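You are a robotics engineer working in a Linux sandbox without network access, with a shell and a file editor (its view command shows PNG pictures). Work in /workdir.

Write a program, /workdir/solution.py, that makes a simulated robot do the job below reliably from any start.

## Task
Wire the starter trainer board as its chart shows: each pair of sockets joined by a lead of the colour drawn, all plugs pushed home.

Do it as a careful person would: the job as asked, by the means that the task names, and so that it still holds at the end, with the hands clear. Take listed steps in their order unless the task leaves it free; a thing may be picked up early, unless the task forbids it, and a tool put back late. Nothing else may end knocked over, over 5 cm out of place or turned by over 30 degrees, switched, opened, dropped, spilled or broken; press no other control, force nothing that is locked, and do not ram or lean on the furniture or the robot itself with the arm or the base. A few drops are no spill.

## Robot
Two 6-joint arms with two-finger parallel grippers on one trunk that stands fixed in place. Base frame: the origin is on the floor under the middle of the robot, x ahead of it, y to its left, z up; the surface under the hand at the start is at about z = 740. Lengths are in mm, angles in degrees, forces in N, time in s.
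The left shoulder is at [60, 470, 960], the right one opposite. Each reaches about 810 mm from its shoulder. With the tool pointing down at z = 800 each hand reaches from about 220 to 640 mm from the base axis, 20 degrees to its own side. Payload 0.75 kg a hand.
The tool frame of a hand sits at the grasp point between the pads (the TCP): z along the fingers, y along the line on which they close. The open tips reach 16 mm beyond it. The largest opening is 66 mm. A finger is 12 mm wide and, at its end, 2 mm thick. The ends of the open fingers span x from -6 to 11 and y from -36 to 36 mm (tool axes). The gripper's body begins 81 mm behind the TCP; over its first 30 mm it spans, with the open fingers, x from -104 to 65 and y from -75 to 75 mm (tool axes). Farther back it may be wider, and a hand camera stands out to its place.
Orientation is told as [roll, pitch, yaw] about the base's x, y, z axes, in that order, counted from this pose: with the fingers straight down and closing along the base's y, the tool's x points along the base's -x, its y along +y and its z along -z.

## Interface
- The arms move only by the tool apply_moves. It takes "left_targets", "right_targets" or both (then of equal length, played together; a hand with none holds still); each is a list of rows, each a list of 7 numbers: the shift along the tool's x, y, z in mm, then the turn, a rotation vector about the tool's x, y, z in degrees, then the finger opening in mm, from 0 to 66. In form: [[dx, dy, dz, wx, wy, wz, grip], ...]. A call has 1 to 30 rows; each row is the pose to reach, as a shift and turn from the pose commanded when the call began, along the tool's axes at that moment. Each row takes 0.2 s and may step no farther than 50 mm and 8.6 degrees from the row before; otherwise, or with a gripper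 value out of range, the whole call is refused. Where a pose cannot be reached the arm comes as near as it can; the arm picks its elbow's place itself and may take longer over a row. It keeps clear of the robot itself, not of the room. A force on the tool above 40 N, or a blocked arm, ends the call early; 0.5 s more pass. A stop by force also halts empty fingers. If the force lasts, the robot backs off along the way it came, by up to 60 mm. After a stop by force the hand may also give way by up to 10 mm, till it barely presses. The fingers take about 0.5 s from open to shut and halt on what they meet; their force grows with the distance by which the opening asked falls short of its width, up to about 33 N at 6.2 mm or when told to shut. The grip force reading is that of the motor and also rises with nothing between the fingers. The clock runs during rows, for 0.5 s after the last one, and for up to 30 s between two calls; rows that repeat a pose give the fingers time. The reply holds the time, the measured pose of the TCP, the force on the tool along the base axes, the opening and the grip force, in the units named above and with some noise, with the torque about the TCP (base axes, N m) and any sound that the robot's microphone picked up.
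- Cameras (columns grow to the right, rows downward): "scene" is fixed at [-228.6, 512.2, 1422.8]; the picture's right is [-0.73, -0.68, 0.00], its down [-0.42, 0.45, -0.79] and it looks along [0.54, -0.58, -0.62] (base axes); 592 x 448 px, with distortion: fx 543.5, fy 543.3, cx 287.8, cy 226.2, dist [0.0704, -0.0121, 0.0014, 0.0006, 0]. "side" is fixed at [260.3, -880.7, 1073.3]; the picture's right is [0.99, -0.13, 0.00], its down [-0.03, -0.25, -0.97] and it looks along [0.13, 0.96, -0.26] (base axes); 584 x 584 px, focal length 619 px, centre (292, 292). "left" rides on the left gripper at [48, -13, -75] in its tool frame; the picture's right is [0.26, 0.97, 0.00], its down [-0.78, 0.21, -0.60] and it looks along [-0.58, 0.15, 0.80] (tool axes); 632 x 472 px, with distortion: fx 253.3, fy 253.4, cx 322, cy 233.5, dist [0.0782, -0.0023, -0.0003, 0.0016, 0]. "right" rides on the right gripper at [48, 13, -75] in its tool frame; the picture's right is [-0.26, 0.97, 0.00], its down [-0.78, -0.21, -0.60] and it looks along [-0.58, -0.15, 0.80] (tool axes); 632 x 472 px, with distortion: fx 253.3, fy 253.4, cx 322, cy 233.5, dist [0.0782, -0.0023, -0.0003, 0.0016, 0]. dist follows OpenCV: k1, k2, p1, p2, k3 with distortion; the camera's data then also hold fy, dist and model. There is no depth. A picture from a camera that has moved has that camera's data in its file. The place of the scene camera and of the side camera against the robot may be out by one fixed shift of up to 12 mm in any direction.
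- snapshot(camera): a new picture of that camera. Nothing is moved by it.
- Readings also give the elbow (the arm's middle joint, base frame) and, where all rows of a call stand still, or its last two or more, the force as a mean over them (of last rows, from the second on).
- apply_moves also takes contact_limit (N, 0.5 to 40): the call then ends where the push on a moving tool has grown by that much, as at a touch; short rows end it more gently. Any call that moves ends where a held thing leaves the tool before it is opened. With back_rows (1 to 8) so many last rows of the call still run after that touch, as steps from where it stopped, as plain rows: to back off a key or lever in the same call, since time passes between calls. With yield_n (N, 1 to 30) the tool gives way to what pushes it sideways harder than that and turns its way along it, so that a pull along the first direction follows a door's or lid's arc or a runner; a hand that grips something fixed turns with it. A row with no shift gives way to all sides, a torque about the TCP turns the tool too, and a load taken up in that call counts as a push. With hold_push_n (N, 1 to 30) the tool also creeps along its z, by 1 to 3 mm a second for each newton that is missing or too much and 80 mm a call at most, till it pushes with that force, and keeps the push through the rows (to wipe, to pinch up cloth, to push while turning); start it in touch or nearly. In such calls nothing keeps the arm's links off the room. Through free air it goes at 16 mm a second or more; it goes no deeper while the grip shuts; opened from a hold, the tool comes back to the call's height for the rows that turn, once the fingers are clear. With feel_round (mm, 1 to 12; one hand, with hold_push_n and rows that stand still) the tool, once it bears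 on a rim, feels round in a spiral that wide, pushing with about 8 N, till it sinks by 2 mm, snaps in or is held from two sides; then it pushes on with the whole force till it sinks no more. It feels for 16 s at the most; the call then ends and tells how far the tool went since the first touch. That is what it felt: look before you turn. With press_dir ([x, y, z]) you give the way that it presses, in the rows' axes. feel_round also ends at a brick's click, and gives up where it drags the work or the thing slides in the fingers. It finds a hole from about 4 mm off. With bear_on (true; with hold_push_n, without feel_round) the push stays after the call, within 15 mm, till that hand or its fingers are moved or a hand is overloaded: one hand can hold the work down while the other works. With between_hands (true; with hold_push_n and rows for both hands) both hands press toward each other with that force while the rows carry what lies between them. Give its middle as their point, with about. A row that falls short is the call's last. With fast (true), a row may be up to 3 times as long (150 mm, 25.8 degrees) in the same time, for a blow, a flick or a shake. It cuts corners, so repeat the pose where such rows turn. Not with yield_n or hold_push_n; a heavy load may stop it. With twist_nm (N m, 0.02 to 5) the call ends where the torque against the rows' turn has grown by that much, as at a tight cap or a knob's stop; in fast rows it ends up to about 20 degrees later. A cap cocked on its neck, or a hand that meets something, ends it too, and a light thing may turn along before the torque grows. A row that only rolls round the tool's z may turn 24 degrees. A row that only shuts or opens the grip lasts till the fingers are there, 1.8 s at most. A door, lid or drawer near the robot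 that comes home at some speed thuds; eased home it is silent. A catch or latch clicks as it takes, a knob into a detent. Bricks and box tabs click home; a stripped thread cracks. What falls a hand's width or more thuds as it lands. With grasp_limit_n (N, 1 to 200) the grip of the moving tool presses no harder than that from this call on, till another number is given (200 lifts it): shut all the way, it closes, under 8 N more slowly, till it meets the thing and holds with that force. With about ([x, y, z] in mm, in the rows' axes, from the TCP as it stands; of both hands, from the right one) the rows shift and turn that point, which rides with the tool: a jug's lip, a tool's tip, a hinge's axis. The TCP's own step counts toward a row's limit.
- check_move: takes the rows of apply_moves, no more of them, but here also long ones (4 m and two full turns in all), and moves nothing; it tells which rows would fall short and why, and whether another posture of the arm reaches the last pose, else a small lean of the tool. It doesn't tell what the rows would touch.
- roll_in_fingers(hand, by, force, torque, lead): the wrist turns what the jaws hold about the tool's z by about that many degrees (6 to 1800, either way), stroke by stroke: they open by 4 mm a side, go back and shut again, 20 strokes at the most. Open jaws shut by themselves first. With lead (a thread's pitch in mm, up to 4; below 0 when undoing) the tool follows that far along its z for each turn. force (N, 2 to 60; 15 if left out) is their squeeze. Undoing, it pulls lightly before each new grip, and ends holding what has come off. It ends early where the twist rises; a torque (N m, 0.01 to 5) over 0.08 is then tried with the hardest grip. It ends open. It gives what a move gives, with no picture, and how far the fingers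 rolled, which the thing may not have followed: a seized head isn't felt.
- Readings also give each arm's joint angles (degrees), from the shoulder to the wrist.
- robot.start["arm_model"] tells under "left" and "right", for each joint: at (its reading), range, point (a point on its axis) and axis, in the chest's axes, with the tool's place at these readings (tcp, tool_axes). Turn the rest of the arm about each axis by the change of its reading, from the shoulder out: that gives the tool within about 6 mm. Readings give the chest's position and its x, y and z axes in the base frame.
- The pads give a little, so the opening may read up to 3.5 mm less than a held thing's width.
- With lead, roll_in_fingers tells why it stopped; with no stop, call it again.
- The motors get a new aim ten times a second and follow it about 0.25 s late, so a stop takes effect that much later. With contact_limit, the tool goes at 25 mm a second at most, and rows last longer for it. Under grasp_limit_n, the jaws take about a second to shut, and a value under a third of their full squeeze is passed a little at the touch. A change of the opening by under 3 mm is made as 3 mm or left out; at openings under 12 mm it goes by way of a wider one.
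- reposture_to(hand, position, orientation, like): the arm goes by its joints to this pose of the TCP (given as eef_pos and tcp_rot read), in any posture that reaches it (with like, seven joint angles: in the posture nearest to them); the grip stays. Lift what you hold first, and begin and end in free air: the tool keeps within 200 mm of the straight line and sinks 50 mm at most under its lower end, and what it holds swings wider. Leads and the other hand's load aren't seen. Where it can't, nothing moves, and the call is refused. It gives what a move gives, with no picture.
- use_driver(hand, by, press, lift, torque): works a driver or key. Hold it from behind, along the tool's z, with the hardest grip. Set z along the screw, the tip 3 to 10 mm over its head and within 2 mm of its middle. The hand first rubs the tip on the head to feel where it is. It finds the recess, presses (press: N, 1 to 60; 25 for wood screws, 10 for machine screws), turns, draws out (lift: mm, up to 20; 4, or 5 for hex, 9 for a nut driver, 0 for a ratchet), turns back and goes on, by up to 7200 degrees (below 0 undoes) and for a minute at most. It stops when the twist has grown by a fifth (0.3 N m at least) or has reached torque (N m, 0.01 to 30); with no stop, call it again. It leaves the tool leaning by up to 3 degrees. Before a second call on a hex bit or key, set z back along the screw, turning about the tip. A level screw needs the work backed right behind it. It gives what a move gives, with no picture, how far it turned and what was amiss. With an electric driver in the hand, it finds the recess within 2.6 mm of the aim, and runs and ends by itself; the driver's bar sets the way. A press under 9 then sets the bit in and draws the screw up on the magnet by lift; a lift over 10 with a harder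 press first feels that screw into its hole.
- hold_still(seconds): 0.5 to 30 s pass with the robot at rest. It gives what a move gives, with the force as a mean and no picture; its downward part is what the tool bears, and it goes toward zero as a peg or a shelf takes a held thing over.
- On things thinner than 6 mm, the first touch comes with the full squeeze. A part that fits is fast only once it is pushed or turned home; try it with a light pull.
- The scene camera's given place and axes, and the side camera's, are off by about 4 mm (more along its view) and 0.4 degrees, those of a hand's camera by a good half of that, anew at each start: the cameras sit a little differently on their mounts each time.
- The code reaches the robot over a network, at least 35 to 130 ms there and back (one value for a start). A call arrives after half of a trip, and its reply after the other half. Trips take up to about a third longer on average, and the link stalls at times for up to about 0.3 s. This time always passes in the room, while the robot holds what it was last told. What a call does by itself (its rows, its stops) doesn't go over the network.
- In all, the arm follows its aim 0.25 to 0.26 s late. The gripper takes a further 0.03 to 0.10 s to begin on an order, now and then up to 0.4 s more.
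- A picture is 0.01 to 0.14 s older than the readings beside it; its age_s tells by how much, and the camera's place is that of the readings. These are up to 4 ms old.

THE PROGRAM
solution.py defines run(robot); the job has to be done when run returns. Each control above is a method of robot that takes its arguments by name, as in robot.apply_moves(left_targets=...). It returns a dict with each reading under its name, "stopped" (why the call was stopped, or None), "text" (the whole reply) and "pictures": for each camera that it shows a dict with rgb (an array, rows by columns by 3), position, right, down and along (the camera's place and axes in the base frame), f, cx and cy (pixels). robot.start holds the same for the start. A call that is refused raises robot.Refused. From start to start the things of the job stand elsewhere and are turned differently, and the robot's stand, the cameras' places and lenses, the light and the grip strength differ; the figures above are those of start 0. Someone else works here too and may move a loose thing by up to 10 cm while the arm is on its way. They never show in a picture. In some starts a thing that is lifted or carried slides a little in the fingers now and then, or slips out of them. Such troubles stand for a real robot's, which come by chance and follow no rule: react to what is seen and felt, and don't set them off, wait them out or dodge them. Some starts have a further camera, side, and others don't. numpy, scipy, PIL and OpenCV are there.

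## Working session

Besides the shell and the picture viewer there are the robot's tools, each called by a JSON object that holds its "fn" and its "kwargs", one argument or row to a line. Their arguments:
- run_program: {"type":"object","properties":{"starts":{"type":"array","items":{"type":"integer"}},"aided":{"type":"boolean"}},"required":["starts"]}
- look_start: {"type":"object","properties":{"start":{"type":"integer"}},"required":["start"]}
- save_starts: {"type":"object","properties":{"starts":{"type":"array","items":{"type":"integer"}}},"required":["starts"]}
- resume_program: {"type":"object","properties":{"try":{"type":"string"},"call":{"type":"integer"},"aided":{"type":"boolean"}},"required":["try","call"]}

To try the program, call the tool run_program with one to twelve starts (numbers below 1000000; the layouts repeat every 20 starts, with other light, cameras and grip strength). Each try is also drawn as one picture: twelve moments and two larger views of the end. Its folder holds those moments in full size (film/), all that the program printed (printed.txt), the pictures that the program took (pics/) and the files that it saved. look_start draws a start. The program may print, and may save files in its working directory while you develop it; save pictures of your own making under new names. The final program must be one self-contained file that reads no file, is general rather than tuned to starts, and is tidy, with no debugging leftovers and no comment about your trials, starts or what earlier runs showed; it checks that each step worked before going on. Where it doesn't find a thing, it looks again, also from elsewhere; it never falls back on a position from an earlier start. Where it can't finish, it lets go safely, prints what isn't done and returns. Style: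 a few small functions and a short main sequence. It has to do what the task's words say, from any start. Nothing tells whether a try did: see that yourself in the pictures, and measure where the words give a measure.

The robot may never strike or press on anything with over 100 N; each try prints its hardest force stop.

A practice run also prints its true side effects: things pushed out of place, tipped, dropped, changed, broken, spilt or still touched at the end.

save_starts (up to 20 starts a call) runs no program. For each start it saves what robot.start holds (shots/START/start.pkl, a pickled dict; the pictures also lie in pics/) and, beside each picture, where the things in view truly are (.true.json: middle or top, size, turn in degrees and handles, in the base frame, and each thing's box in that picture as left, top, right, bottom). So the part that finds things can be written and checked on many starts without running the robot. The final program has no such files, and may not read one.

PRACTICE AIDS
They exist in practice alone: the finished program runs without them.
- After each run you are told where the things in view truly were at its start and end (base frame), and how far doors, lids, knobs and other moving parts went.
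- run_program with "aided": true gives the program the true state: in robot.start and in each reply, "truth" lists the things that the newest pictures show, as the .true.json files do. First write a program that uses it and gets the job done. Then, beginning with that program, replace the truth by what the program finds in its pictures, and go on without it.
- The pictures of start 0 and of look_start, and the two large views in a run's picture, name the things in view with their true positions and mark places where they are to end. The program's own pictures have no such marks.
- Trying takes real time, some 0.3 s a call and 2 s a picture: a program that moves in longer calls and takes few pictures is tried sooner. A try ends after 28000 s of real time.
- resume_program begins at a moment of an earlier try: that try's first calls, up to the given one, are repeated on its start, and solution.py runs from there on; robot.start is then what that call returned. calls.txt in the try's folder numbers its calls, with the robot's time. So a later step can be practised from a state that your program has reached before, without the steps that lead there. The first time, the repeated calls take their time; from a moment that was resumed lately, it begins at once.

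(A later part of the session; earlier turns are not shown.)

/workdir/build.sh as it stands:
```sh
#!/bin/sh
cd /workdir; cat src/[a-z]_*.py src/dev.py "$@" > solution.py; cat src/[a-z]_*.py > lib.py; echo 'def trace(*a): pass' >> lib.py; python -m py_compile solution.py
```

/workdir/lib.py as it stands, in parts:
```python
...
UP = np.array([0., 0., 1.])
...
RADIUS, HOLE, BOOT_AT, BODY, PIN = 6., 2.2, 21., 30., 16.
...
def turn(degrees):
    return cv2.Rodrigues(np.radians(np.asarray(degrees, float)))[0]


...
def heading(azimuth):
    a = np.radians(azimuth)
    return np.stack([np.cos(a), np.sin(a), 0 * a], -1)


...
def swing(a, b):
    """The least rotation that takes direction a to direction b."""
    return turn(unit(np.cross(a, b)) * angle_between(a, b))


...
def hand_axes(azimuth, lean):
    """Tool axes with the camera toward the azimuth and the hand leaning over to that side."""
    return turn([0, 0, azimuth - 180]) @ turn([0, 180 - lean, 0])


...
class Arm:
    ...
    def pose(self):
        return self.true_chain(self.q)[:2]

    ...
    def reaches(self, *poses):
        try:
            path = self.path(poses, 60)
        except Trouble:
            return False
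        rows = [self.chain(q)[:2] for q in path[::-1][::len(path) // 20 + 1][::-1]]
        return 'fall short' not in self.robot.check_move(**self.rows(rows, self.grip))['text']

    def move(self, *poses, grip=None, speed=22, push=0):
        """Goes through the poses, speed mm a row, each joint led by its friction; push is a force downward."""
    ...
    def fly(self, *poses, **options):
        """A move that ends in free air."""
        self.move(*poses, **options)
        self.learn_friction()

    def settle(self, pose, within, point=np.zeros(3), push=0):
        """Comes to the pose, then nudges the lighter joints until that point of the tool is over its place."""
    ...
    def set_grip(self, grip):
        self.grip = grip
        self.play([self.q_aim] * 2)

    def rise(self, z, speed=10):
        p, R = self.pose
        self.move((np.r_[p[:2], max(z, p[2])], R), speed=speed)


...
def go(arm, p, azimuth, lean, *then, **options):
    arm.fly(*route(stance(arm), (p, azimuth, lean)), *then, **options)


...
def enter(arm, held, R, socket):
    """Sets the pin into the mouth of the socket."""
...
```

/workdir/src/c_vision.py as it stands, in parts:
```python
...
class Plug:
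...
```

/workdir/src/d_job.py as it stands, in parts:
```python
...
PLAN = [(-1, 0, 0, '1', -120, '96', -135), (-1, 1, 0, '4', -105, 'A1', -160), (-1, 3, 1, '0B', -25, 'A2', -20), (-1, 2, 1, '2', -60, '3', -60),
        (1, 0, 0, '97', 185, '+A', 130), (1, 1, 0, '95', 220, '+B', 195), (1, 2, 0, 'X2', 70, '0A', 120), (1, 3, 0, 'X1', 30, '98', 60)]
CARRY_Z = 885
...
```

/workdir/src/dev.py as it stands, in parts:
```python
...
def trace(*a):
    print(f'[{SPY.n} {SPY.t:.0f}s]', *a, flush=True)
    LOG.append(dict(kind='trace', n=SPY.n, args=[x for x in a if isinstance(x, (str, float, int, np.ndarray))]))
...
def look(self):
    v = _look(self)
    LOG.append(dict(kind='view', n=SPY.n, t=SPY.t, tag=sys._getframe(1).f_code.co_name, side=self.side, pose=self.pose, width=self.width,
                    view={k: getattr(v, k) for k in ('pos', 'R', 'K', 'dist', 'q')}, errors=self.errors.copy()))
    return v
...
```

View /workdir/v/a.png

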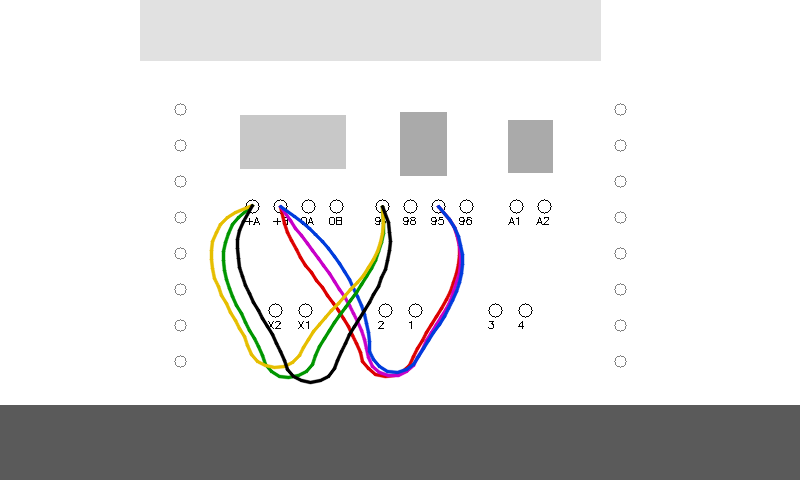

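```bash
cd /workdir; sed -i "s/'95', 220, '+B', 195/'95', 200, '+B', 225/" src/d_job.py; cat > src/x3.py <<'E'

COUNT = [0]
def wobble(arm, at, R, socket, push, tilt, twist):
    p = at + UP * (arm.pose[0][2] - at[2] - 1.5)
    turns = [turn(heading(a) * tilt + UP * twist * np.sin(np.radians(a))) for a in range(0, 360, 45)] + [np.eye(3)]
    arm.move(*[(socket + W @ (p - socket), W @ R) for W in turns], push=push)

def snapped(arm, at, what, push):
    trace('push', what + str(push), arm.pose[0] - at, arm.reply[arm.side + '_force'])
    return 'snap' in arm.reply['text']

def plain(arm, at, R, pushes, what='p'):
    for push in pushes:
        arm.move((at + UP * (arm.pose[0][2] - at[2] - 1.5), R), speed=5, push=push)
        if snapped(arm, at, what, push):
            return True

def push_home(arm, at, R, socket):
    if plain(arm, at, R, (12, 17)):
        return True
    COUNT[0] += 1
    variant = (COUNT[0] + int(arm.robot.start['left_eef_pos'][0] * 10)) % 4
    if variant < 2:
        for push in (18, 20, 23, 26):
            wobble(arm, at, R, socket, push, *[(1.5, 0), (0, 12)][variant])
            if snapped(arm, at, 'wt'[variant], push):
                return True
    if variant == 2:
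        arm.move(arm.pose)
        arm.set_grip(16)
        arm.set_grip(0)
        return plain(arm, arm.pose[0] * [1, 1, 0] + at * UP, arm.pose[1], (16, 20, 24, 28), 'r')

def press_top(arm, plug, azimuth):
    nib = UP * 16
    for lean in (0, 5, 10, 15):
        R = hand_axes(azimuth, lean)
        at = plug.top - R @ nib
        if arm.reaches((at + UP * 20, R), (at - UP * 5, R)):
            break
    arm.fly((at + UP * 22, R), grip=0)
    trace('nib', lean, arm.settle((at + UP * 9, R), .8, nib))
    arm.look()
    arm.move((at + UP * 2, R), speed=4)
    snap = plain(arm, at, R, (6, 6, 12, 16, 20, 24, 28, 32), 'n')
    arm.look()
    arm.move((at + UP * 30, R), speed=8, grip=0)
    arm.set_grip(20)
    return snap

def plug_in(arm, held, there, socket):
    R = hand_axes(*there[1:])
    R = swing(R @ held.axis, UP) @ R
    go(arm, *there, (socket + UP * 15 - R @ held.tip, R))
    at, R = enter(arm, held, R, socket)
    snap = push_home(arm, at, R, socket)
    trace('SNAP' if snap else 'NO SNAP')
    arm.move(arm.pose)
    arm.set_grip(20)
    arm.rise(socket[2] + 65)
    arm.look()
    if not snap:
        trace('SNAP' if press_top(arm, Plug(held.colour, socket + UP * BODY, UP, UP), there[1]) else 'NO SNAP')
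        arm.look()
    arm.rise(CARRY_Z, 22)
E
./build.sh src/x3.py
```

```text
(no output)
```

{"fn": "run_program", "kwargs": {
  "starts": [5,6,7,8,9,10],
  "aided": true
}}

```text
start 5: the program ran to its end; ended at 735 s after 564 calls; force stops 1, the hardest at 42 N; side effects: none; picture: runs/013_start5/film.png
truly, at the start (base frame, mm): red patch lead middle [237.0, 323.0, 750.0]; red banana plug middle [219.0, 220.0, 769.0], turned 180.0 degrees; red banana plug middle [255.0, 220.0, 769.0], turned 180.0 degrees; red patch lead middle [309.0, 323.0, 750.0]; red banana plug middle [291.0, 220.0, 769.0], turned 180.0 degrees; red banana plug middle [327.0, 220.0, 769.0], turned 180.0 degrees; blue patch lead middle [381.0, 323.0, 750.0]; blue banana plug middle [363.0, 220.0, 769.0], turned 180.0 degrees; blue banana plug middle [399.0, 220.0, 769.0], turned 180.0 degrees; green patch lead middle [453.0, 323.0, 750.0]; green banana plug middle [435.0, 220.0, 769.0], turned 180.0 degrees; green banana plug middle [471.0, 220.0, 769.0], turned 180.0 degrees; yellow patch lead middle [237.0, -323.0, 750.0]; yellow banana plug middle [219.0, -220.0, 769.0], turned 0.0 degrees; yellow banana plug middle [255.0, -220.0, 769.0], turned 0.0 degrees; yellow patch lead middle [309.0, -323.0, 750.0]
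truly, at the end (base frame, mm): red patch lead middle [286.0, 110.0, 766.0]; red banana plug middle [374.0, 18.0, 786.0], turned -88.0 degrees; red banana plug middle [374.0, 148.0, 785.0], turned -140.0 degrees; red patch lead middle [288.0, 30.0, 776.0]; red banana plug middle [374.0, -38.0, 785.0], turned -82.0 degrees; red banana plug middle [374.0, 120.0, 785.0], turned -26.0 degrees; blue patch lead middle [362.0, 180.0, 792.0]; blue banana plug middle [270.0, 125.0, 785.0], turned 158.0 degrees; blue banana plug middle [374.0, 92.0, 786.0], turned -150.0 degrees; green patch lead middle [375.0, 127.0, 790.0]; green banana plug middle [270.0, 95.0, 785.0], turned 121.0 degrees; green banana plug middle [374.0, -10.0, 785.0], turned 146.0 degrees; yellow patch lead middle [266.0, -125.0, 770.0]; yellow banana plug middle [270.0, -15.0, 785.0], turned -33.0 degrees; yellow banana plug middle [374.0, -66.0, 785.0], turned -45.0 degrees; yellow patch lead middle [300.0, -207.0, 770.0]
[468 616s] hop 1 ring [[ 0.38 -0.66  0.  ]] (2, array([-0.01, -0.51, -0.4 ])) touch [-0.65 -0.24 -1.91] pushed [-0.21  0.58 -6.98]
[469 617s] push p12 [-0.13  0.94 -9.59] [6.4, -6.8, 6.8]
[470 618s] push p17 [ -0.02   0.99 -13.43] [-1.9, 2.6, 16.8]
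[470 618s] NO SNAP
[477 624s] nib 0 (0, array([ 0.4 ,  0.34, -0.63]))
[480 627s] push n6 [0.29 0.02 2.07] [-4.9, 6.1, 11.6]
[481 628s] push n6 [ 0.2  -0.07  1.96] [-0.6, 1.2, 12.7]
[482 629s] push n12 [-0.11  0.13 -0.11] [-0.6, -0.6, 15.5]
[485 632s] SNAP
[490 638s] ==== X1 left green
[492 641s] locate [432.62 224.22 792.02] [-0.05  0.03  1.  ] foot [ 0.97 -1.31  0.08] boot 96 score 0.89 seen 0.54
[495 644s] locate [432.6  224.53 791.36] [-0.11 -0.    0.99] foot [ 2.69  0.09 -0.46] boot 96 score 0.52 seen 0.62
[497 647s] settled 45 (1, array([-0.65, -0.08,  0.69]))
[498 648s] closed 10.5 [-1.96 -1.27  0.29]
[501 655s] held 10.5 [-1.6   0.44 -0.  ] tip [12.5   1.45 43.77] [ 1.12  1.45 -1.32] score 0.37
[512 667s] hop 0 ring [[ 0.34 -0.03  0.  ]] (7, array([ 0.41, -0.93, -1.54])) touch [ 0.57  0.46 -0.62] pushed [ 0.79 -0.71 -0.82]
[514 668s] held 10.5 [-2.09  0.55 -0.29] tip [14.28  0.46 42.7 ] [ 1.78 -0.99 -1.07] score 0.38
[524 679s] hop 1 ring [[0.19 0.06 0.  ]] (7, array([ 0.16, -0.41, -1.41])) touch [-0.05 -0.58 -0.99] pushed [ 0.04  0.1  -5.19]
[525 680s] push p12 [-0.14  1.27 -9.34] [-2.4, 2.5, 9.8]
[526 681s] push p17 [  0.14   1.01 -11.3 ] [-2.0, 4.8, 18.3]
[527 683s] push w18 [ -0.01   0.25 -14.46] [4.3, -6.7, 17.9]
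[528 686s] push w20 [ -0.13   0.47 -16.93] [4.6, -8.6, 19.3]
[528 686s] SNAP
[534 691s] ==== 98 left green
[536 694s] locate [469.3  227.95 792.  ] [-0.04  0.01  1.  ] foot [1.26 2.48 0.02] boot 171 score 0.88 seen 0.55
[539 697s] locate [469.99 228.18 791.38] [-0.01  0.09  1.  ] foot [ 1.24  0.12 -0.48] boot 168 score 0.51 seen 0.55
[540 699s] settled -45 (0, array([ 0.23, -0.05,  0.38]))
[541 700s] closed 10.5 [-0.06 -0.54  0.03]
[544 708s] held 10.5 [0.81 0.5  0.02] tip [ 9.95 -0.13 45.1 ] [-2.54 -0.13  0.85] score 0.29
[548 712s] hop 0 ring [[-0.12 -0.26  0.  ]] (1, array([ 0.34,  0.27, -4.44])) touch [ 0.1  -0.23 -1.53] pushed [ 0.2  -0.29 -1.65]
[550 714s] held 10.5 [ 0.36  0.67 -0.29] tip [10.9  -0.   44.49] [ 0.95  0.12 -0.62] score 0.27
[553 718s] hop 1 ring [[ 0.32 -0.34  0.  ]] (0, array([-0.23,  0.47,  0.13])) touch [-0.78 -0.15 -2.57] pushed [-1.72 -0.29 -9.47]
[554 719s] push p12 [ -1.07  -0.07 -17.25] [-11.8, 13.0, 12.5]
[554 719s] SNAP
[564 735s] real time 1081.8498795032501

start 6: the program ran to its end; ended at 762 s after 633 calls; force stops 0; side effects: none; picture: runs/013_start6/film.png
truly, at the start (base frame, mm): red patch lead middle [237.0, 323.0, 750.0]; red banana plug middle [219.0, 220.0, 769.0], turned 180.0 degrees; red banana plug middle [255.0, 220.0, 769.0], turned 180.0 degrees; red patch lead middle [309.0, 323.0, 750.0]; red banana plug middle [291.0, 220.0, 769.0], turned 180.0 degrees; red banana plug middle [327.0, 220.0, 769.0], turned 180.0 degrees; blue patch lead middle [381.0, 323.0, 750.0]; blue banana plug middle [363.0, 220.0, 769.0], turned 180.0 degrees; blue banana plug middle [399.0, 220.0, 769.0], turned 180.0 degrees; green patch lead middle [453.0, 323.0, 750.0]; green banana plug middle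 [435.0, 220.0, 769.0], turned 180.0 degrees; green banana plug middle [471.0, 220.0, 769.0], turned 180.0 degrees; yellow patch lead middle [237.0, -323.0, 750.0]; yellow banana plug middle [219.0, -220.0, 769.0], turned 0.0 degrees; yellow banana plug middle [255.0, -220.0, 769.0], turned 0.0 degrees; yellow patch lead middle [309.0, -323.0, 750.0]
truly, at the end (base frame, mm): red patch lead middle [285.0, 109.0, 766.0]; red banana plug middle [374.0, 18.0, 785.0], turned -89.0 degrees; red banana plug middle [374.0, 148.0, 785.0], turned -136.0 degrees; red patch lead middle [286.0, 30.0, 775.0]; red banana plug middle [374.0, -38.0, 785.0], turned -80.0 degrees; red banana plug middle [374.0, 120.0, 785.0], turned -31.0 degrees; blue patch lead middle [362.0, 179.0, 792.0]; blue banana plug middle [270.0, 125.0, 786.0], turned 159.0 degrees; blue banana plug middle [374.0, 92.0, 786.0], turned -149.0 degrees; green patch lead middle [374.0, 128.0, 790.0]; green banana plug middle [270.0, 95.0, 785.0], turned 122.0 degrees; green banana plug middle [374.0, -10.0, 785.0], turned 150.0 degrees; yellow patch lead middle [266.0, -125.0, 770.0]; yellow banana plug middle [270.0, -15.0, 785.0], turned -31.0 degrees; yellow banana plug middle [374.0, -66.0, 785.0], turned -45.0 degrees; yellow patch lead middle [299.0, -206.0, 770.0]
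01 -0.    1.  ] foot [ 1.26 -0.17  0.04] boot 153 score 0.85 seen 0.60
[543 654s] locate [402.79 216.16 791.64] [0.01 0.01 1.  ] foot [ 0.54 -0.79 -0.35] boot 153 score 0.70 seen 0.59
[544 656s] settled -45 (0, array([-0.64, -0.12, -0.64]))
[545 657s] closed 10.5 [-0.31 -0.16 -0.83]
[548 663s] held 10.5 [-0.71 -0.21 -1.08] tip [11.95  0.62 43.13] [ 0.17  0.62 -0.47] score 0.43
[554 669s] hop 0 ring [[ 0.28 -0.68  0.  ]] (3, array([-0.12,  0.31, -0.17])) touch [-0.3   0.51 -2.16] pushed [-0.11  0.77 -6.29]
[555 670s] push p12 [ -0.1    0.96 -12.1 ] [10.4, -9.0, 14.3]
[556 671s] push p17 [ -0.16   0.97 -14.51] [-0.2, -0.4, 18.7]
[556 671s] SNAP
[564 680s] ==== X1 left green
[566 684s] locate [437.62 216.56 792.06] [-0.06  0.03  1.  ] foot [ 1.06 -0.59  0.12] boot 93 score 0.88 seen 0.58
[569 686s] locate [437.29 216.49 791.36] [-0.07 -0.01  1.  ] foot [ 1.02  0.54 -0.57] boot 93 score 0.65 seen 0.63
[570 688s] settled 45 (0, array([ 0.54, -0.34,  1.5 ]))
[571 689s] closed 10.5 [ 0.84 -1.8   1.52]
[574 695s] held 10.5 [ 0.61  0.27 -0.03] tip [14.03  0.63 43.97] [-0.44  0.63 -1.29] score 0.49
[579 700s] hop 0 ring [[ 0.35 -1.1   0.  ]] (2, array([ 0.36,  0.04, -2.21])) touch [ 1.07  0.16 -1.31] pushed [ 0.24  1.12 -6.04]
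[580 701s] push p12 [  0.24   1.72 -11.16] [0.2, -3.0, 11.0]
[581 702s] push p17 [  0.45   1.14 -15.67] [1.3, -0.1, 18.2]
[581 702s] SNAP
[587 707s] ==== 98 left green
[589 710s] locate [474.48 219.72 792.02] [-0.04  0.03  1.  ] foot [1.97 2.16 0.06] boot 168 score 0.87 seen 0.57
[592 715s] locate [474.35 219.67 791.58] [-0.02  0.04  1.  ] foot [ 1.18  1.76 -0.39] boot 165 score 0.67 seen 0.62
[594 718s] settled 45 (1, array([ 0.28, -0.45, -0.07]))
[595 719s] closed 10.5 [ 0.69 -0.96  0.24]
[598 727s] held 10.5 [-0.63  0.91 -0.42] tip [12.22 -0.27 43.73] [ 0.49 -0.27 -0.94] score 0.54
[605 734s] hop 0 ring [[-0.19 -0.27  0.  ]] (4, array([ 0.41,  0.17, -3.21])) touch [ 0.96  0.16 -2.1 ] pushed [-0.42  1.83 -6.44]
[606 735s] push p12 [ -0.24   1.32 -10.3 ] [-5.4, 5.7, 16.0]
[607 736s] push p17 [ -0.03   1.08 -13.46] [9.0, -13.2, 22.3]
[607 736s] NO SNAP
[616 744s] nib 0 (2, array([-0.77, -0.05, -4.26]))
[619 746s] push n6 [-0.73 -0.6   4.27] [2.9, -4.7, 12.8]
[620 747s] push n6 [-0.42 -0.7   4.18] [-2.9, 1.9, 12.0]
[621 748s] push n12 [ 0.06 -0.5   4.44] [-9.2, 13.3, 14.0]
[622 749s] push n16 [-0.13 -0.3   4.25] [7.6, -14.2, 14.7]
[623 750s] push n20 [-0.31 -0.1   0.86] [7.1, -13.2, 23.1]
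[626 753s] SNAP
[633 762s] real time 1187.0306069850922

start 7: the program crashed; ended at 248 s after 199 calls; force stops 0; side effects: none; picture: runs/013_start7/film.png
truly, at the start (base frame, mm): red patch lead middle [237.0, 323.0, 750.0]; red banana plug middle [219.0, 220.0, 769.0], turned -180.0 degrees; red banana plug middle [255.0, 220.0, 769.0], turned 180.0 degrees; red patch lead middle [309.0, 323.0, 750.0]; red banana plug middle [291.0, 220.0, 769.0], turned -180.0 degrees; red banana plug middle [327.0, 220.0, 769.0], turned 180.0 degrees; blue patch lead middle [381.0, 323.0, 750.0]; blue banana plug middle [363.0, 220.0, 769.0], turned -180.0 degrees; blue banana plug middle [399.0, 220.0, 769.0], turned 180.0 degrees; green patch lead middle [453.0, 323.0, 750.0]; green banana plug middle [435.0, 220.0, 769.0], turned -180.0 degrees; green banana plug middle [471.0, 220.0, 769.0], turned 180.0 degrees; yellow patch lead middle [237.0, -323.0, 750.0]; yellow banana plug middle [219.0, -220.0, 769.0], turned 0.0 degrees; yellow banana plug middle [255.0, -220.0, 769.0], turned 0.0 degrees; yellow patch lead middle [309.0, -323.0, 750.0]
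truly, at the end (base frame, mm): red patch lead middle [284.0, 108.0, 767.0]; red banana plug middle [374.0, 18.0, 786.0], turned -87.0 degrees; red banana plug middle [374.0, 148.0, 786.0], turned -134.0 degrees; red patch lead middle [271.0, 67.0, 774.0]; red banana plug middle [374.0, -38.0, 785.0], turned -71.0 degrees; red banana plug middle [328.0, 221.0, 770.0], turned -47.0 degrees; blue patch lead middle [381.0, 323.0, 750.0]; blue banana plug middle [363.0, 220.0, 769.0], turned -180.0 degrees; blue banana plug middle [399.0, 220.0, 769.0], turned 180.0 degrees; green patch lead middle [453.0, 323.0, 750.0]; green banana plug middle [435.0, 220.0, 769.0], turned -180.0 degrees; green banana plug middle [471.0, 220.0, 769.0], turned 180.0 degrees; yellow patch lead middle [237.0, -323.0, 750.0]; yellow banana plug middle [219.0, -220.0, 769.0], turned 0.0 degrees; yellow banana plug middle [255.0, -220.0, 769.0], turned 0.0 degrees; yellow patch lead middle [309.0, -323.0, 750.0]
.66 0.05 4.11] [-13.4, 20.8, -0.5]
[193 242s] push n6 [0.76 0.04 5.31] [-12.4, 20.0, 0.3]
[194 243s] push n12 [0.36 0.77 2.91] [10.5, -16.8, 13.2]
[195 244s] push n16 [0.37 0.64 2.91] [-9.7, 16.1, 11.0]
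[196 245s] push n20 [0.37 0.76 0.71] [7.8, -12.7, 20.1]
[198 247s] TROUBLE a pose is out of reach
[199 247s] real time 304.1548717021942
Traceback (most recent call last):
  File "solution.py", line 697, in run
    plug_in(arm, *take(arm, plug, socket, boot), socket)
    ~~~~~~~^^^^^^^^^^^^^^^^^^^^^^^^^^^^^^^^^^^^^^^^^^^^^
  File "solution.py", line 818, in plug_in
    trace('SNAP' if press_top(arm, Plug(held.colour, socket + UP * BODY, UP, UP), there[1]) else 'NO SNAP')
                    ~~~~~~~~~^^^^^^^^^^^^^^^^^^^^^^^^^^^^^^^^^^^^^^^^^^^^^^^^^^^^^^^^^^^^^^
  File "solution.py", line 802, in press_top
    arm.move((at + UP * 30, R), speed=8, grip=0)
    ~~~~~~~~^^^^^^^^^^^^^^^^^^^^^^^^^^^^^^^^^^^^
  File "solution.py", line 256, in move
    self.play(aims + aims[-1:])
    ~~~~~~~~~^^^^^^^^^^^^^^^^^^
  File "solution.py", line 743, in play
    _play(self, aims, **k)
    ~~~~~^^^^^^^^^^^^^^^^^
  File "solution.py", line 224, in play
    self.note(self.robot.apply_moves(**self.rows(poses[k:k + 30], self.grip), **options))
    ~~~~~~~~~^^^^^^^^^^^^^^^^^^^^^^^^^^^^^^^^^^^^^^^^^^^^^^^^^^^^^^^^^^^^^^^^^^^^^^^^^^^^
  File "solution.py", line 196, in note
    self.q = self.joints_for(self.read_pose(reply), rough, self.chain)
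             ~~~~~~~~~~~~~~~^^^^^^^^^^^^^^^^^^^^^^^^^^^^^^^^^^^^^^^^^^
  File "solution.py", line 183, in joints_for
    raise Trouble('a pose is out of reach')
<run_path>.Trouble: a pose is out of reach

During handling of the above exception, another exception occurred:

Traceback (most recent call last):
  File "solution.py", line 752, in run
    _run(SPY)
    ~~~~^^^^^
  File "solution.py", line 700, in run
    arm.look()
    ~~~~~~~~^^
  File "solution.py", line 736, in look
    v = _look(self)
  File "solution.py", line 210, in look
    view.q = self.q = self.joints_for(self.tool_under(view), self.q, self.chain)
                      ~~~~~~~~~~~~~~~^^^^^^^^^^^^^^^^^^^^^^^^^^^^^^^^^^^^^^^^^^^
  File "solution.py", line 183, in joints_for
    raise Trouble('a pose is out of reach')
<run_path>.Trouble: a pose is out of reach

start 8: the program ran to its end; ended at 750 s after 614 calls; force stops 1, the hardest at 40 N; side effects: none; picture: runs/013_start8/film.png
truly, at the start (base frame, mm): red patch lead middle [237.0, 323.0, 750.0]; red banana plug middle [219.0, 220.0, 769.0], turned 180.0 degrees; red banana plug middle [255.0, 220.0, 769.0], turned 180.0 degrees; red patch lead middle [309.0, 323.0, 750.0]; red banana plug middle [291.0, 220.0, 769.0], turned 180.0 degrees; red banana plug middle [327.0, 220.0, 769.0], turned 180.0 degrees; blue patch lead middle [381.0, 323.0, 750.0]; blue banana plug middle [363.0, 220.0, 769.0], turned 180.0 degrees; blue banana plug middle [399.0, 220.0, 769.0], turned 180.0 degrees; green patch lead middle [453.0, 323.0, 750.0]; green banana plug middle [435.0, 220.0, 769.0], turned 180.0 degrees; green banana plug middle [471.0, 220.0, 769.0], turned 180.0 degrees; yellow patch lead middle [237.0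, -323.0, 750.0]; yellow banana plug middle [219.0, -220.0, 769.0], turned 0.0 degrees; yellow banana plug middle [255.0, -220.0, 769.0], turned 0.0 degrees; yellow patch lead middle [309.0, -323.0, 750.0]
truly, at the end (base frame, mm): red patch lead middle [285.0, 109.0, 766.0]; red banana plug middle [374.0, 18.0, 785.0], turned -87.0 degrees; red banana plug middle [374.0, 148.0, 785.0], turned -138.0 degrees; red patch lead middle [287.0, 28.0, 782.0]; red banana plug middle [374.0, -38.0, 785.0], turned -74.0 degrees; red banana plug middle [374.0, 120.0, 785.0], turned -33.0 degrees; blue patch lead middle [359.0, 183.0, 784.0]; blue banana plug middle [270.0, 125.0, 786.0], turned 159.0 degrees; blue banana plug middle [374.0, 92.0, 785.0], turned -150.0 degrees; green patch lead middle [372.0, 128.0, 780.0]; green banana plug middle [270.0, 95.0, 786.0], turned 122.0 degrees; green banana plug middle [374.0, -10.0, 785.0], turned 148.0 degrees; yellow patch lead middle [267.0, -126.0, 769.0]; yellow banana plug middle [270.0, -15.0, 785.0], turned -29.0 degrees; yellow banana plug middle [374.0, -66.0, 786.0], turned -45.0 degrees; yellow patch lead middle [298.0, -206.0, 770.0]
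 0.68 seen 0.57
[509 614s] settled -45 (2, array([-0.9 ,  0.26, -2.  ]))
[510 616s] closed 10.2 [-0.19  0.48 -1.8 ]
[513 621s] held 10.2 [-1.69  0.76 -2.1 ] tip [12.2   1.31 41.75] [ 1.39  1.31 -1.13] score 0.45
[523 631s] hop 0 ring [[ 0.31 -0.82  0.  ]] (7, array([-0.23,  0.  , -3.64])) touch [ 0.13 -0.11 -1.34] pushed [ 0.46  0.48 -5.52]
[524 632s] push p12 [  1.04   0.89 -10.31] [9.2, -9.2, 14.3]
[525 633s] push p17 [  0.81   0.92 -12.  ] [6.9, -6.7, 20.6]
[526 636s] push w18 [  0.36   0.43 -15.09] [-3.3, 1.6, 16.4]
[527 639s] push w20 [  0.52  -0.05 -17.57] [-4.9, 1.9, 19.1]
[527 639s] SNAP
[535 648s] ==== X1 left green
[537 652s] locate [435.42 220.8  791.99] [-0.08  0.01  1.  ] foot [ 1.7  -0.56  0.09] boot 96 score 0.88 seen 0.56
[540 654s] locate [436.42 219.95 791.56] [-0.05 -0.02  1.  ] foot [ 1.65 -0.67 -0.4 ] boot 93 score 0.66 seen 0.65
[546 661s] settled 45 (5, array([-0.12, -0.47,  1.03]))
[547 662s] closed 10.6 [-0.25 -0.5   1.32]
[550 669s] held 10.2 [-0.39  0.63  0.61] tip [12.99  0.87 44.62] [ 0.8   0.87 -1.12] score 0.44
[555 675s] hop 0 ring [[ 0.48 -0.37  0.  ]] (2, array([-0.53,  0.13, -0.57])) touch [ 0.04  0.61 -1.16] pushed [ 0.27  1.9  -5.34]
[556 676s] push p12 [ 1.31  2.26 -7.1 ] [-2.7, 7.0, 15.2]
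[557 677s] push p17 [ 0.93  1.59 -8.92] [1.4, 1.3, 16.3]
[558 680s] push t18 [  0.12   0.6  -13.51] [11.7, -17.8, 4.7]
[559 683s] push t20 [  0.14   0.58 -18.66] [12.8, -20.1, 3.9]
[559 683s] SNAP
[565 688s] ==== 98 left green
[567 692s] locate [472.03 224.14 792.06] [-0.02  0.03  1.  ] foot [-0.33  0.6   0.08] boot 168 score 0.87 seen 0.57
[570 694s] locate [473.16 223.23 791.36] [-0.01  0.12  0.99] foot [ 0.52 -3.06 -0.41] boot 165 score 0.64 seen 0.58
[571 696s] settled -45 (0, array([-0.16, -0.73, -0.32]))
[572 697s] closed 10.6 [-0.11 -0.51 -0.79]
[575 705s] held 10.2 [-0.63  0.64 -1.45] tip [12.48 -0.43 42.63] [ 0.33 -0.43 -0.85] score 0.31
[586 716s] hop 0 ring [[ 1.55 -1.24  0.  ]] (7, array([-0.32,  0.59, -3.93])) touch [ 2.55 -1.23  3.32] pushed [ 1.95 -0.52 -2.17]
[588 718s] held 10.2 [-0.82  0.64 -1.63] tip [11.82 -0.41 42.59] [-0.66  0.02 -0.04] score 0.29
[598 728s] hop 1 ring [[ 0.57 -0.41  0.  ]] (7, array([-0.3 , -0.37,  0.56])) touch [-1.09  0.34 -3.82] pushed [-1.17  0.26 -3.92]
[599 729s] push p12 [ -1.     0.12 -11.73] [13.2, -19.9, 6.6]
[600 730s] push p17 [ -1.29   0.02 -14.03] [9.6, -16.6, 14.8]
[604 734s] push r16 [ -0.4    0.87 -14.25] [3.7, -6.8, 21.5]
[604 734s] SNAP
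[614 750s] real time 1120.035656452179

start 9: the program ran to its end; ended at 702 s after 552 calls; force stops 2, the hardest at 42 N; side effects: none; picture: runs/013_start9/film.png
truly, at the start (base frame, mm): red patch lead middle [237.0, 323.0, 750.0]; red banana plug middle [219.0, 220.0, 769.0], turned 180.0 degrees; red banana plug middle [255.0, 220.0, 769.0], turned 180.0 degrees; red patch lead middle [309.0, 323.0, 750.0]; red banana plug middle [291.0, 220.0, 769.0], turned 180.0 degrees; red banana plug middle [327.0, 220.0, 769.0], turned 180.0 degrees; blue patch lead middle [381.0, 323.0, 750.0]; blue banana plug middle [363.0, 220.0, 769.0], turned 180.0 degrees; blue banana plug middle [399.0, 220.0, 769.0], turned 180.0 degrees; green patch lead middle [453.0, 323.0, 750.0]; green banana plug middle [435.0, 220.0, 769.0], turned 180.0 degrees; green banana plug middle [471.0, 220.0, 769.0], turned 180.0 degrees; yellow patch lead middle [237.0, -323.0, 750.0]; yellow banana plug middle [219.0, -220.0, 769.0], turned 0.0 degrees; yellow banana plug middle [255.0, -220.0, 769.0], turned 0.0 degrees; yellow patch lead middle [309.0, -323.0, 750.0]
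truly, at the end (base frame, mm): red patch lead middle [283.0, 104.0, 770.0]; red banana plug middle [374.0, 18.0, 785.0], turned -85.0 degrees; red banana plug middle [374.0, 148.0, 785.0], turned -137.0 degrees; red patch lead middle [284.0, 33.0, 780.0]; red banana plug middle [374.0, -38.0, 785.0], turned -95.0 degrees; red banana plug middle [374.0, 120.0, 785.0], turned -30.0 degrees; blue patch lead middle [358.0, 184.0, 786.0]; blue banana plug middle [270.0, 125.0, 786.0], turned 160.0 degrees; blue banana plug middle [374.0, 92.0, 785.0], turned -148.0 degrees; green patch lead middle [371.0, 129.0, 783.0]; green banana plug middle [270.0, 95.0, 785.0], turned 121.0 degrees; yellow patch lead middle [267.0, -125.0, 767.0]; yellow banana plug middle [270.0, -15.0, 785.0], turned -30.0 degrees; yellow banana plug middle [374.0, -66.0, 786.0], turned -45.0 degrees; yellow patch lead middle [300.0, -208.0, 770.0]; yellow banana plug middle [270.0, -125.0, 786.0], turned -12.0 degrees
ot 153 score 0.83 seen 0.58
[463 584s] locate [398.96 218.91 791.52] [-0.    0.04  1.  ] foot [-0.23 -0.98 -0.46] boot 153 score 0.66 seen 0.58
[465 587s] settled -45 (1, array([-0.33, -0.06, -0.52]))
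[466 588s] closed 10.4 [ 0.17 -0.08 -0.7 ]
[469 594s] held 10.4 [-0.51 -0.89 -0.75] tip [11.72 -0.14 43.59] [-0.24 -0.14 -0.1 ] score 0.45
[473 598s] hop 0 ring [[0.06 0.6  0.  ]] (1, array([ 0.34,  0.23, -2.34])) touch [ 0.29 -0.15 -2.83] pushed [ 0.07  1.61 -7.32]
[474 599s] push p12 [  0.05   1.47 -13.4 ] [6.2, -5.9, 13.2]
[475 600s] push p17 [  0.3    0.98 -16.2 ] [1.4, -1.5, 19.8]
[475 600s] SNAP
[483 610s] ==== X1 left green
[485 614s] locate [435.   217.47 792.  ] [-0.07  0.05  1.  ] foot [ 2.01 -1.98  0.11] boot 93 score 0.87 seen 0.54
[488 617s] locate [433.09 218.74 791.23] [-0.1   0.03  0.99] foot [ 0.88 -0.2  -0.61] boot 93 score 0.54 seen 0.62
[491 620s] settled 45 (2, array([-0.23, -0.25, -0.37]))
[492 622s] closed 10.4 [-0.15 -0.83 -0.17]
[495 628s] held 10.4 [-0.25 -0.77 -0.47] tip [11.6   0.05 43.97] [-0.84  0.05 -0.12] score 0.42
[506 639s] hop 0 ring [[-0.2   0.17  0.  ]] (7, array([-1.84,  0.75, -1.05])) touch [ 0.63 -0.16 -1.71] pushed [ 0.37  0.6  -2.79]
[508 641s] held 10.4 [-0.22 -0.74 -0.42] tip [10.12 -0.89 44.4 ] [-1.48 -0.94  0.43] score 0.41
[512 645s] hop 1 ring [[-0.27  0.37  0.  ]] (1, array([-0.23, -0.48, -0.76])) touch [-0.47 -0.45 -2.35] pushed [-0.73 -0.23 -6.65]
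[513 646s] push p12 [ -0.53   0.95 -10.23] [4.1, -7.6, 15.8]
[514 647s] push p17 [ -0.34   1.34 -11.52] [-0.5, 1.9, 21.0]
[515 650s] push t18 [ -0.28   1.24 -15.7 ] [10.8, -14.2, 8.0]
[515 650s] SNAP
[521 656s] ==== 98 left green
[523 659s] locate [471.6  220.18 791.99] [-0.04  0.03  1.  ] foot [2.97 2.16 0.03] boot 168 score 0.85 seen 0.55
[526 662s] locate [470.63 221.69 791.09] [-0.04  0.13  0.99] foot [ 1.96  0.55 -0.63] boot 165 score 0.50 seen 0.57
[527 663s] settled -45 (0, array([0.8 , 0.06, 0.24]))
[528 664s] closed 10.4 [ 0.79 -0.06 -0.24]
[531 673s] held 10.4 [ 0.42 -0.47 -0.21] tip [10.37 -0.44 44.7 ] [-1.85 -0.44  0.65] score 0.29
[535 677s] hop 0 ring [[0.13 0.21 0.  ]] (1, array([ 0.24,  0.17, -3.91])) touch [-0.65 -0.01 -6.91] pushed [-0.76  0.26 -7.01]
[536 678s] push p12 [-0.28  0.2  -9.53] [-10.3, 11.7, 13.8]
[537 679s] push p17 [ -0.08  -0.   -12.41] [5.9, -6.9, 20.9]
[541 684s] push r16 [ -0.21   0.24 -14.59] [8.4, -10.6, 23.0]
[542 685s] push r20 [ -0.01   0.75 -20.51] [-0.5, -0.6, 19.8]
[542 685s] SNAP
[552 702s] real time 1070.1747696399689

start 10: the program ran to its end; ended at 491 s after 400 calls; force stops 0; side effects: none; picture: runs/013_start10/film.png
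truly, at the start (base frame, mm): red patch lead middle [237.0, 323.0, 750.0]; red banana plug middle [219.0, 220.0, 769.0], turned -180.0 degrees; red banana plug middle [255.0, 220.0, 769.0], turned 180.0 degrees; red patch lead middle [309.0, 323.0, 750.0]; red banana plug middle [291.0, 220.0, 769.0], turned -180.0 degrees; red banana plug middle [327.0, 220.0, 769.0], turned 180.0 degrees; blue patch lead middle [381.0, 323.0, 750.0]; blue banana plug middle [363.0, 220.0, 769.0], turned -180.0 degrees; blue banana plug middle [399.0, 220.0, 769.0], turned 180.0 degrees; green patch lead middle [453.0, 323.0, 750.0]; green banana plug middle [435.0, 220.0, 769.0], turned -180.0 degrees; green banana plug middle [471.0, 220.0, 769.0], turned 180.0 degrees; yellow patch lead middle [237.0, -323.0, 750.0]; yellow banana plug middle [219.0, -220.0, 769.0], turned 0.0 degrees; yellow banana plug middle [255.0, -220.0, 769.0], turned 0.0 degrees; yellow patch lead middle [309.0, -323.0, 750.0]
truly, at the end (base frame, mm): red patch lead middle [286.0, 110.0, 766.0]; red banana plug middle [374.0, 18.0, 785.0], turned -88.0 degrees; red banana plug middle [374.0, 148.0, 785.0], turned -139.0 degrees; red patch lead middle [281.0, 17.0, 776.0]; red banana plug middle [374.0, -38.0, 785.0], turned -75.0 degrees; red banana plug middle [374.0, 120.0, 785.0], turned -47.0 degrees; blue patch lead middle [361.0, 182.0, 782.0]; blue banana plug middle [270.0, 125.0, 786.0], turned 156.0 degrees; blue banana plug middle [374.0, 92.0, 786.0], turned -148.0 degrees; green patch lead middle [371.0, 127.0, 772.0]; green banana plug middle [270.0, 95.0, 785.0], turned 121.0 degrees; green banana plug middle [374.0, -10.0, 785.0], turned 148.0 degrees; yellow patch lead middle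 [237.0, -323.0, 750.0]; yellow banana plug middle [219.0, -220.0, 769.0], turned 0.0 degrees; yellow banana plug middle [255.0, -220.0, 769.0], turned 0.0 degrees; yellow patch lead middle [309.0, -323.0, 750.0]
.6  -2.96]
[295 363s] held 10.5 [-1.13  0.19 -3.45] tip [10.94  0.19 40.94] [-0.91  0.19 -0.43] score 0.46
[304 372s] hop 0 ring [[ 0.16 -1.15  0.  ]] (6, array([-0.04,  0.07, -2.8 ])) touch [-0.52  0.09 -3.08] pushed [-0.49  0.39 -6.85]
[305 374s] push p12 [ -0.31   0.03 -12.03] [6.8, -7.7, 13.9]
[306 374s] push p17 [ -0.16   0.13 -15.71] [7.0, -8.2, 17.3]
[306 374s] SNAP
[314 384s] ==== X1 left green
[316 387s] locate [435.3  226.68 792.04] [-0.03 -0.02  1.  ] foot [-0.26 -0.05  0.06] boot 93 score 0.86 seen 0.54
[319 390s] locate [434.86 225.87 791.52] [-0.06 -0.02  1.  ] foot [ 0.08 -0.76 -0.43] boot 93 score 0.69 seen 0.61
[321 393s] settled 45 (1, array([-0.89,  0.39,  0.22]))
[322 394s] closed 10.5 [-1.18 -0.22  0.42]
[325 400s] held 10.5 [-2.21  0.49 -0.46] tip [11.2   0.01 43.54] [ 0.11  0.01 -1.61] score 0.48
[334 409s] hop 0 ring [[ 0.36 -0.8   0.  ]] (6, array([-0.07,  0.57, -2.81])) touch [-0.19 -0.11 -1.79] pushed [-0.08  1.13 -4.8 ]
[335 410s] push p12 [ 0.12  0.72 -9.5 ] [-1.7, 1.6, 12.0]
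[336 411s] push p17 [  0.14   0.82 -10.5 ] [4.4, -4.6, 24.5]
[337 415s] push t18 [ -0.21   0.34 -13.01] [7.6, -15.1, 8.0]
[338 418s] push t20 [ -0.38   0.23 -15.59] [10.4, -18.6, 6.6]
[338 418s] SNAP
[344 423s] ==== 98 left green
[346 426s] locate [471.76 230.32 792.04] [-0.03  0.03  1.  ] foot [0.08 1.63 0.07] boot 168 score 0.87 seen 0.58
[349 429s] locate [471.95 229.34 791.4 ] [-0.   0.1  1. ] foot [-0.57 -1.34 -0.45] boot 165 score 0.71 seen 0.60
[350 431s] settled -45 (0, array([-0.83, -0.46,  0.15]))
[351 432s] closed 10.5 [-0.4  -0.43 -0.14]
[354 440s] held 10.5 [-0.19  0.33 -0.4 ] tip [10.94  0.16 44.23] [-1.35  0.16  0.1 ] score 0.35
[365 451s] hop 0 ring [[ 1.13 -0.94  0.  ]] (7, array([-0.63,  1.11,  0.92])) touch [ 1.5  -0.36 -0.93] pushed [ 1.59 -0.6  -1.01]
[367 452s] held 10.5 [-0.7   0.66 -0.76] tip [11.7   0.13 43.54] [ 0.75 -0.03 -0.69] score 0.34
[378 464s] hop 1 ring [[ 1.76 -2.56  0.  ]] (7, array([-0.95,  0.62, -8.43])) touch [ 1.68 -1.7   2.5 ] pushed [ 2.36 -0.5  -0.21]
[380 465s] held 10.5 [-0.73  0.68 -0.75] tip [11.05  0.21 43.71] [-0.65  0.08  0.17] score 0.34
[384 469s] hop 2 ring [[ 1.08 -1.07  0.  ]] (1, array([ 0.39,  0.17, -3.6 ])) touch [ 0.57 -1.31 -2.11] pushed [-0.47 -0.35 -8.86]
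[385 470s] push p12 [ -0.27   0.73 -11.37] [11.4, -16.4, 9.4]
[386 471s] push p17 [ -0.37   0.53 -12.3 ] [10.9, -14.5, 14.5]
[390 475s] push r16 [  0.     0.09 -16.6 ] [13.0, -16.8, 24.5]
[390 475s] SNAP
[400 491s] real time 664.5547914505005
```

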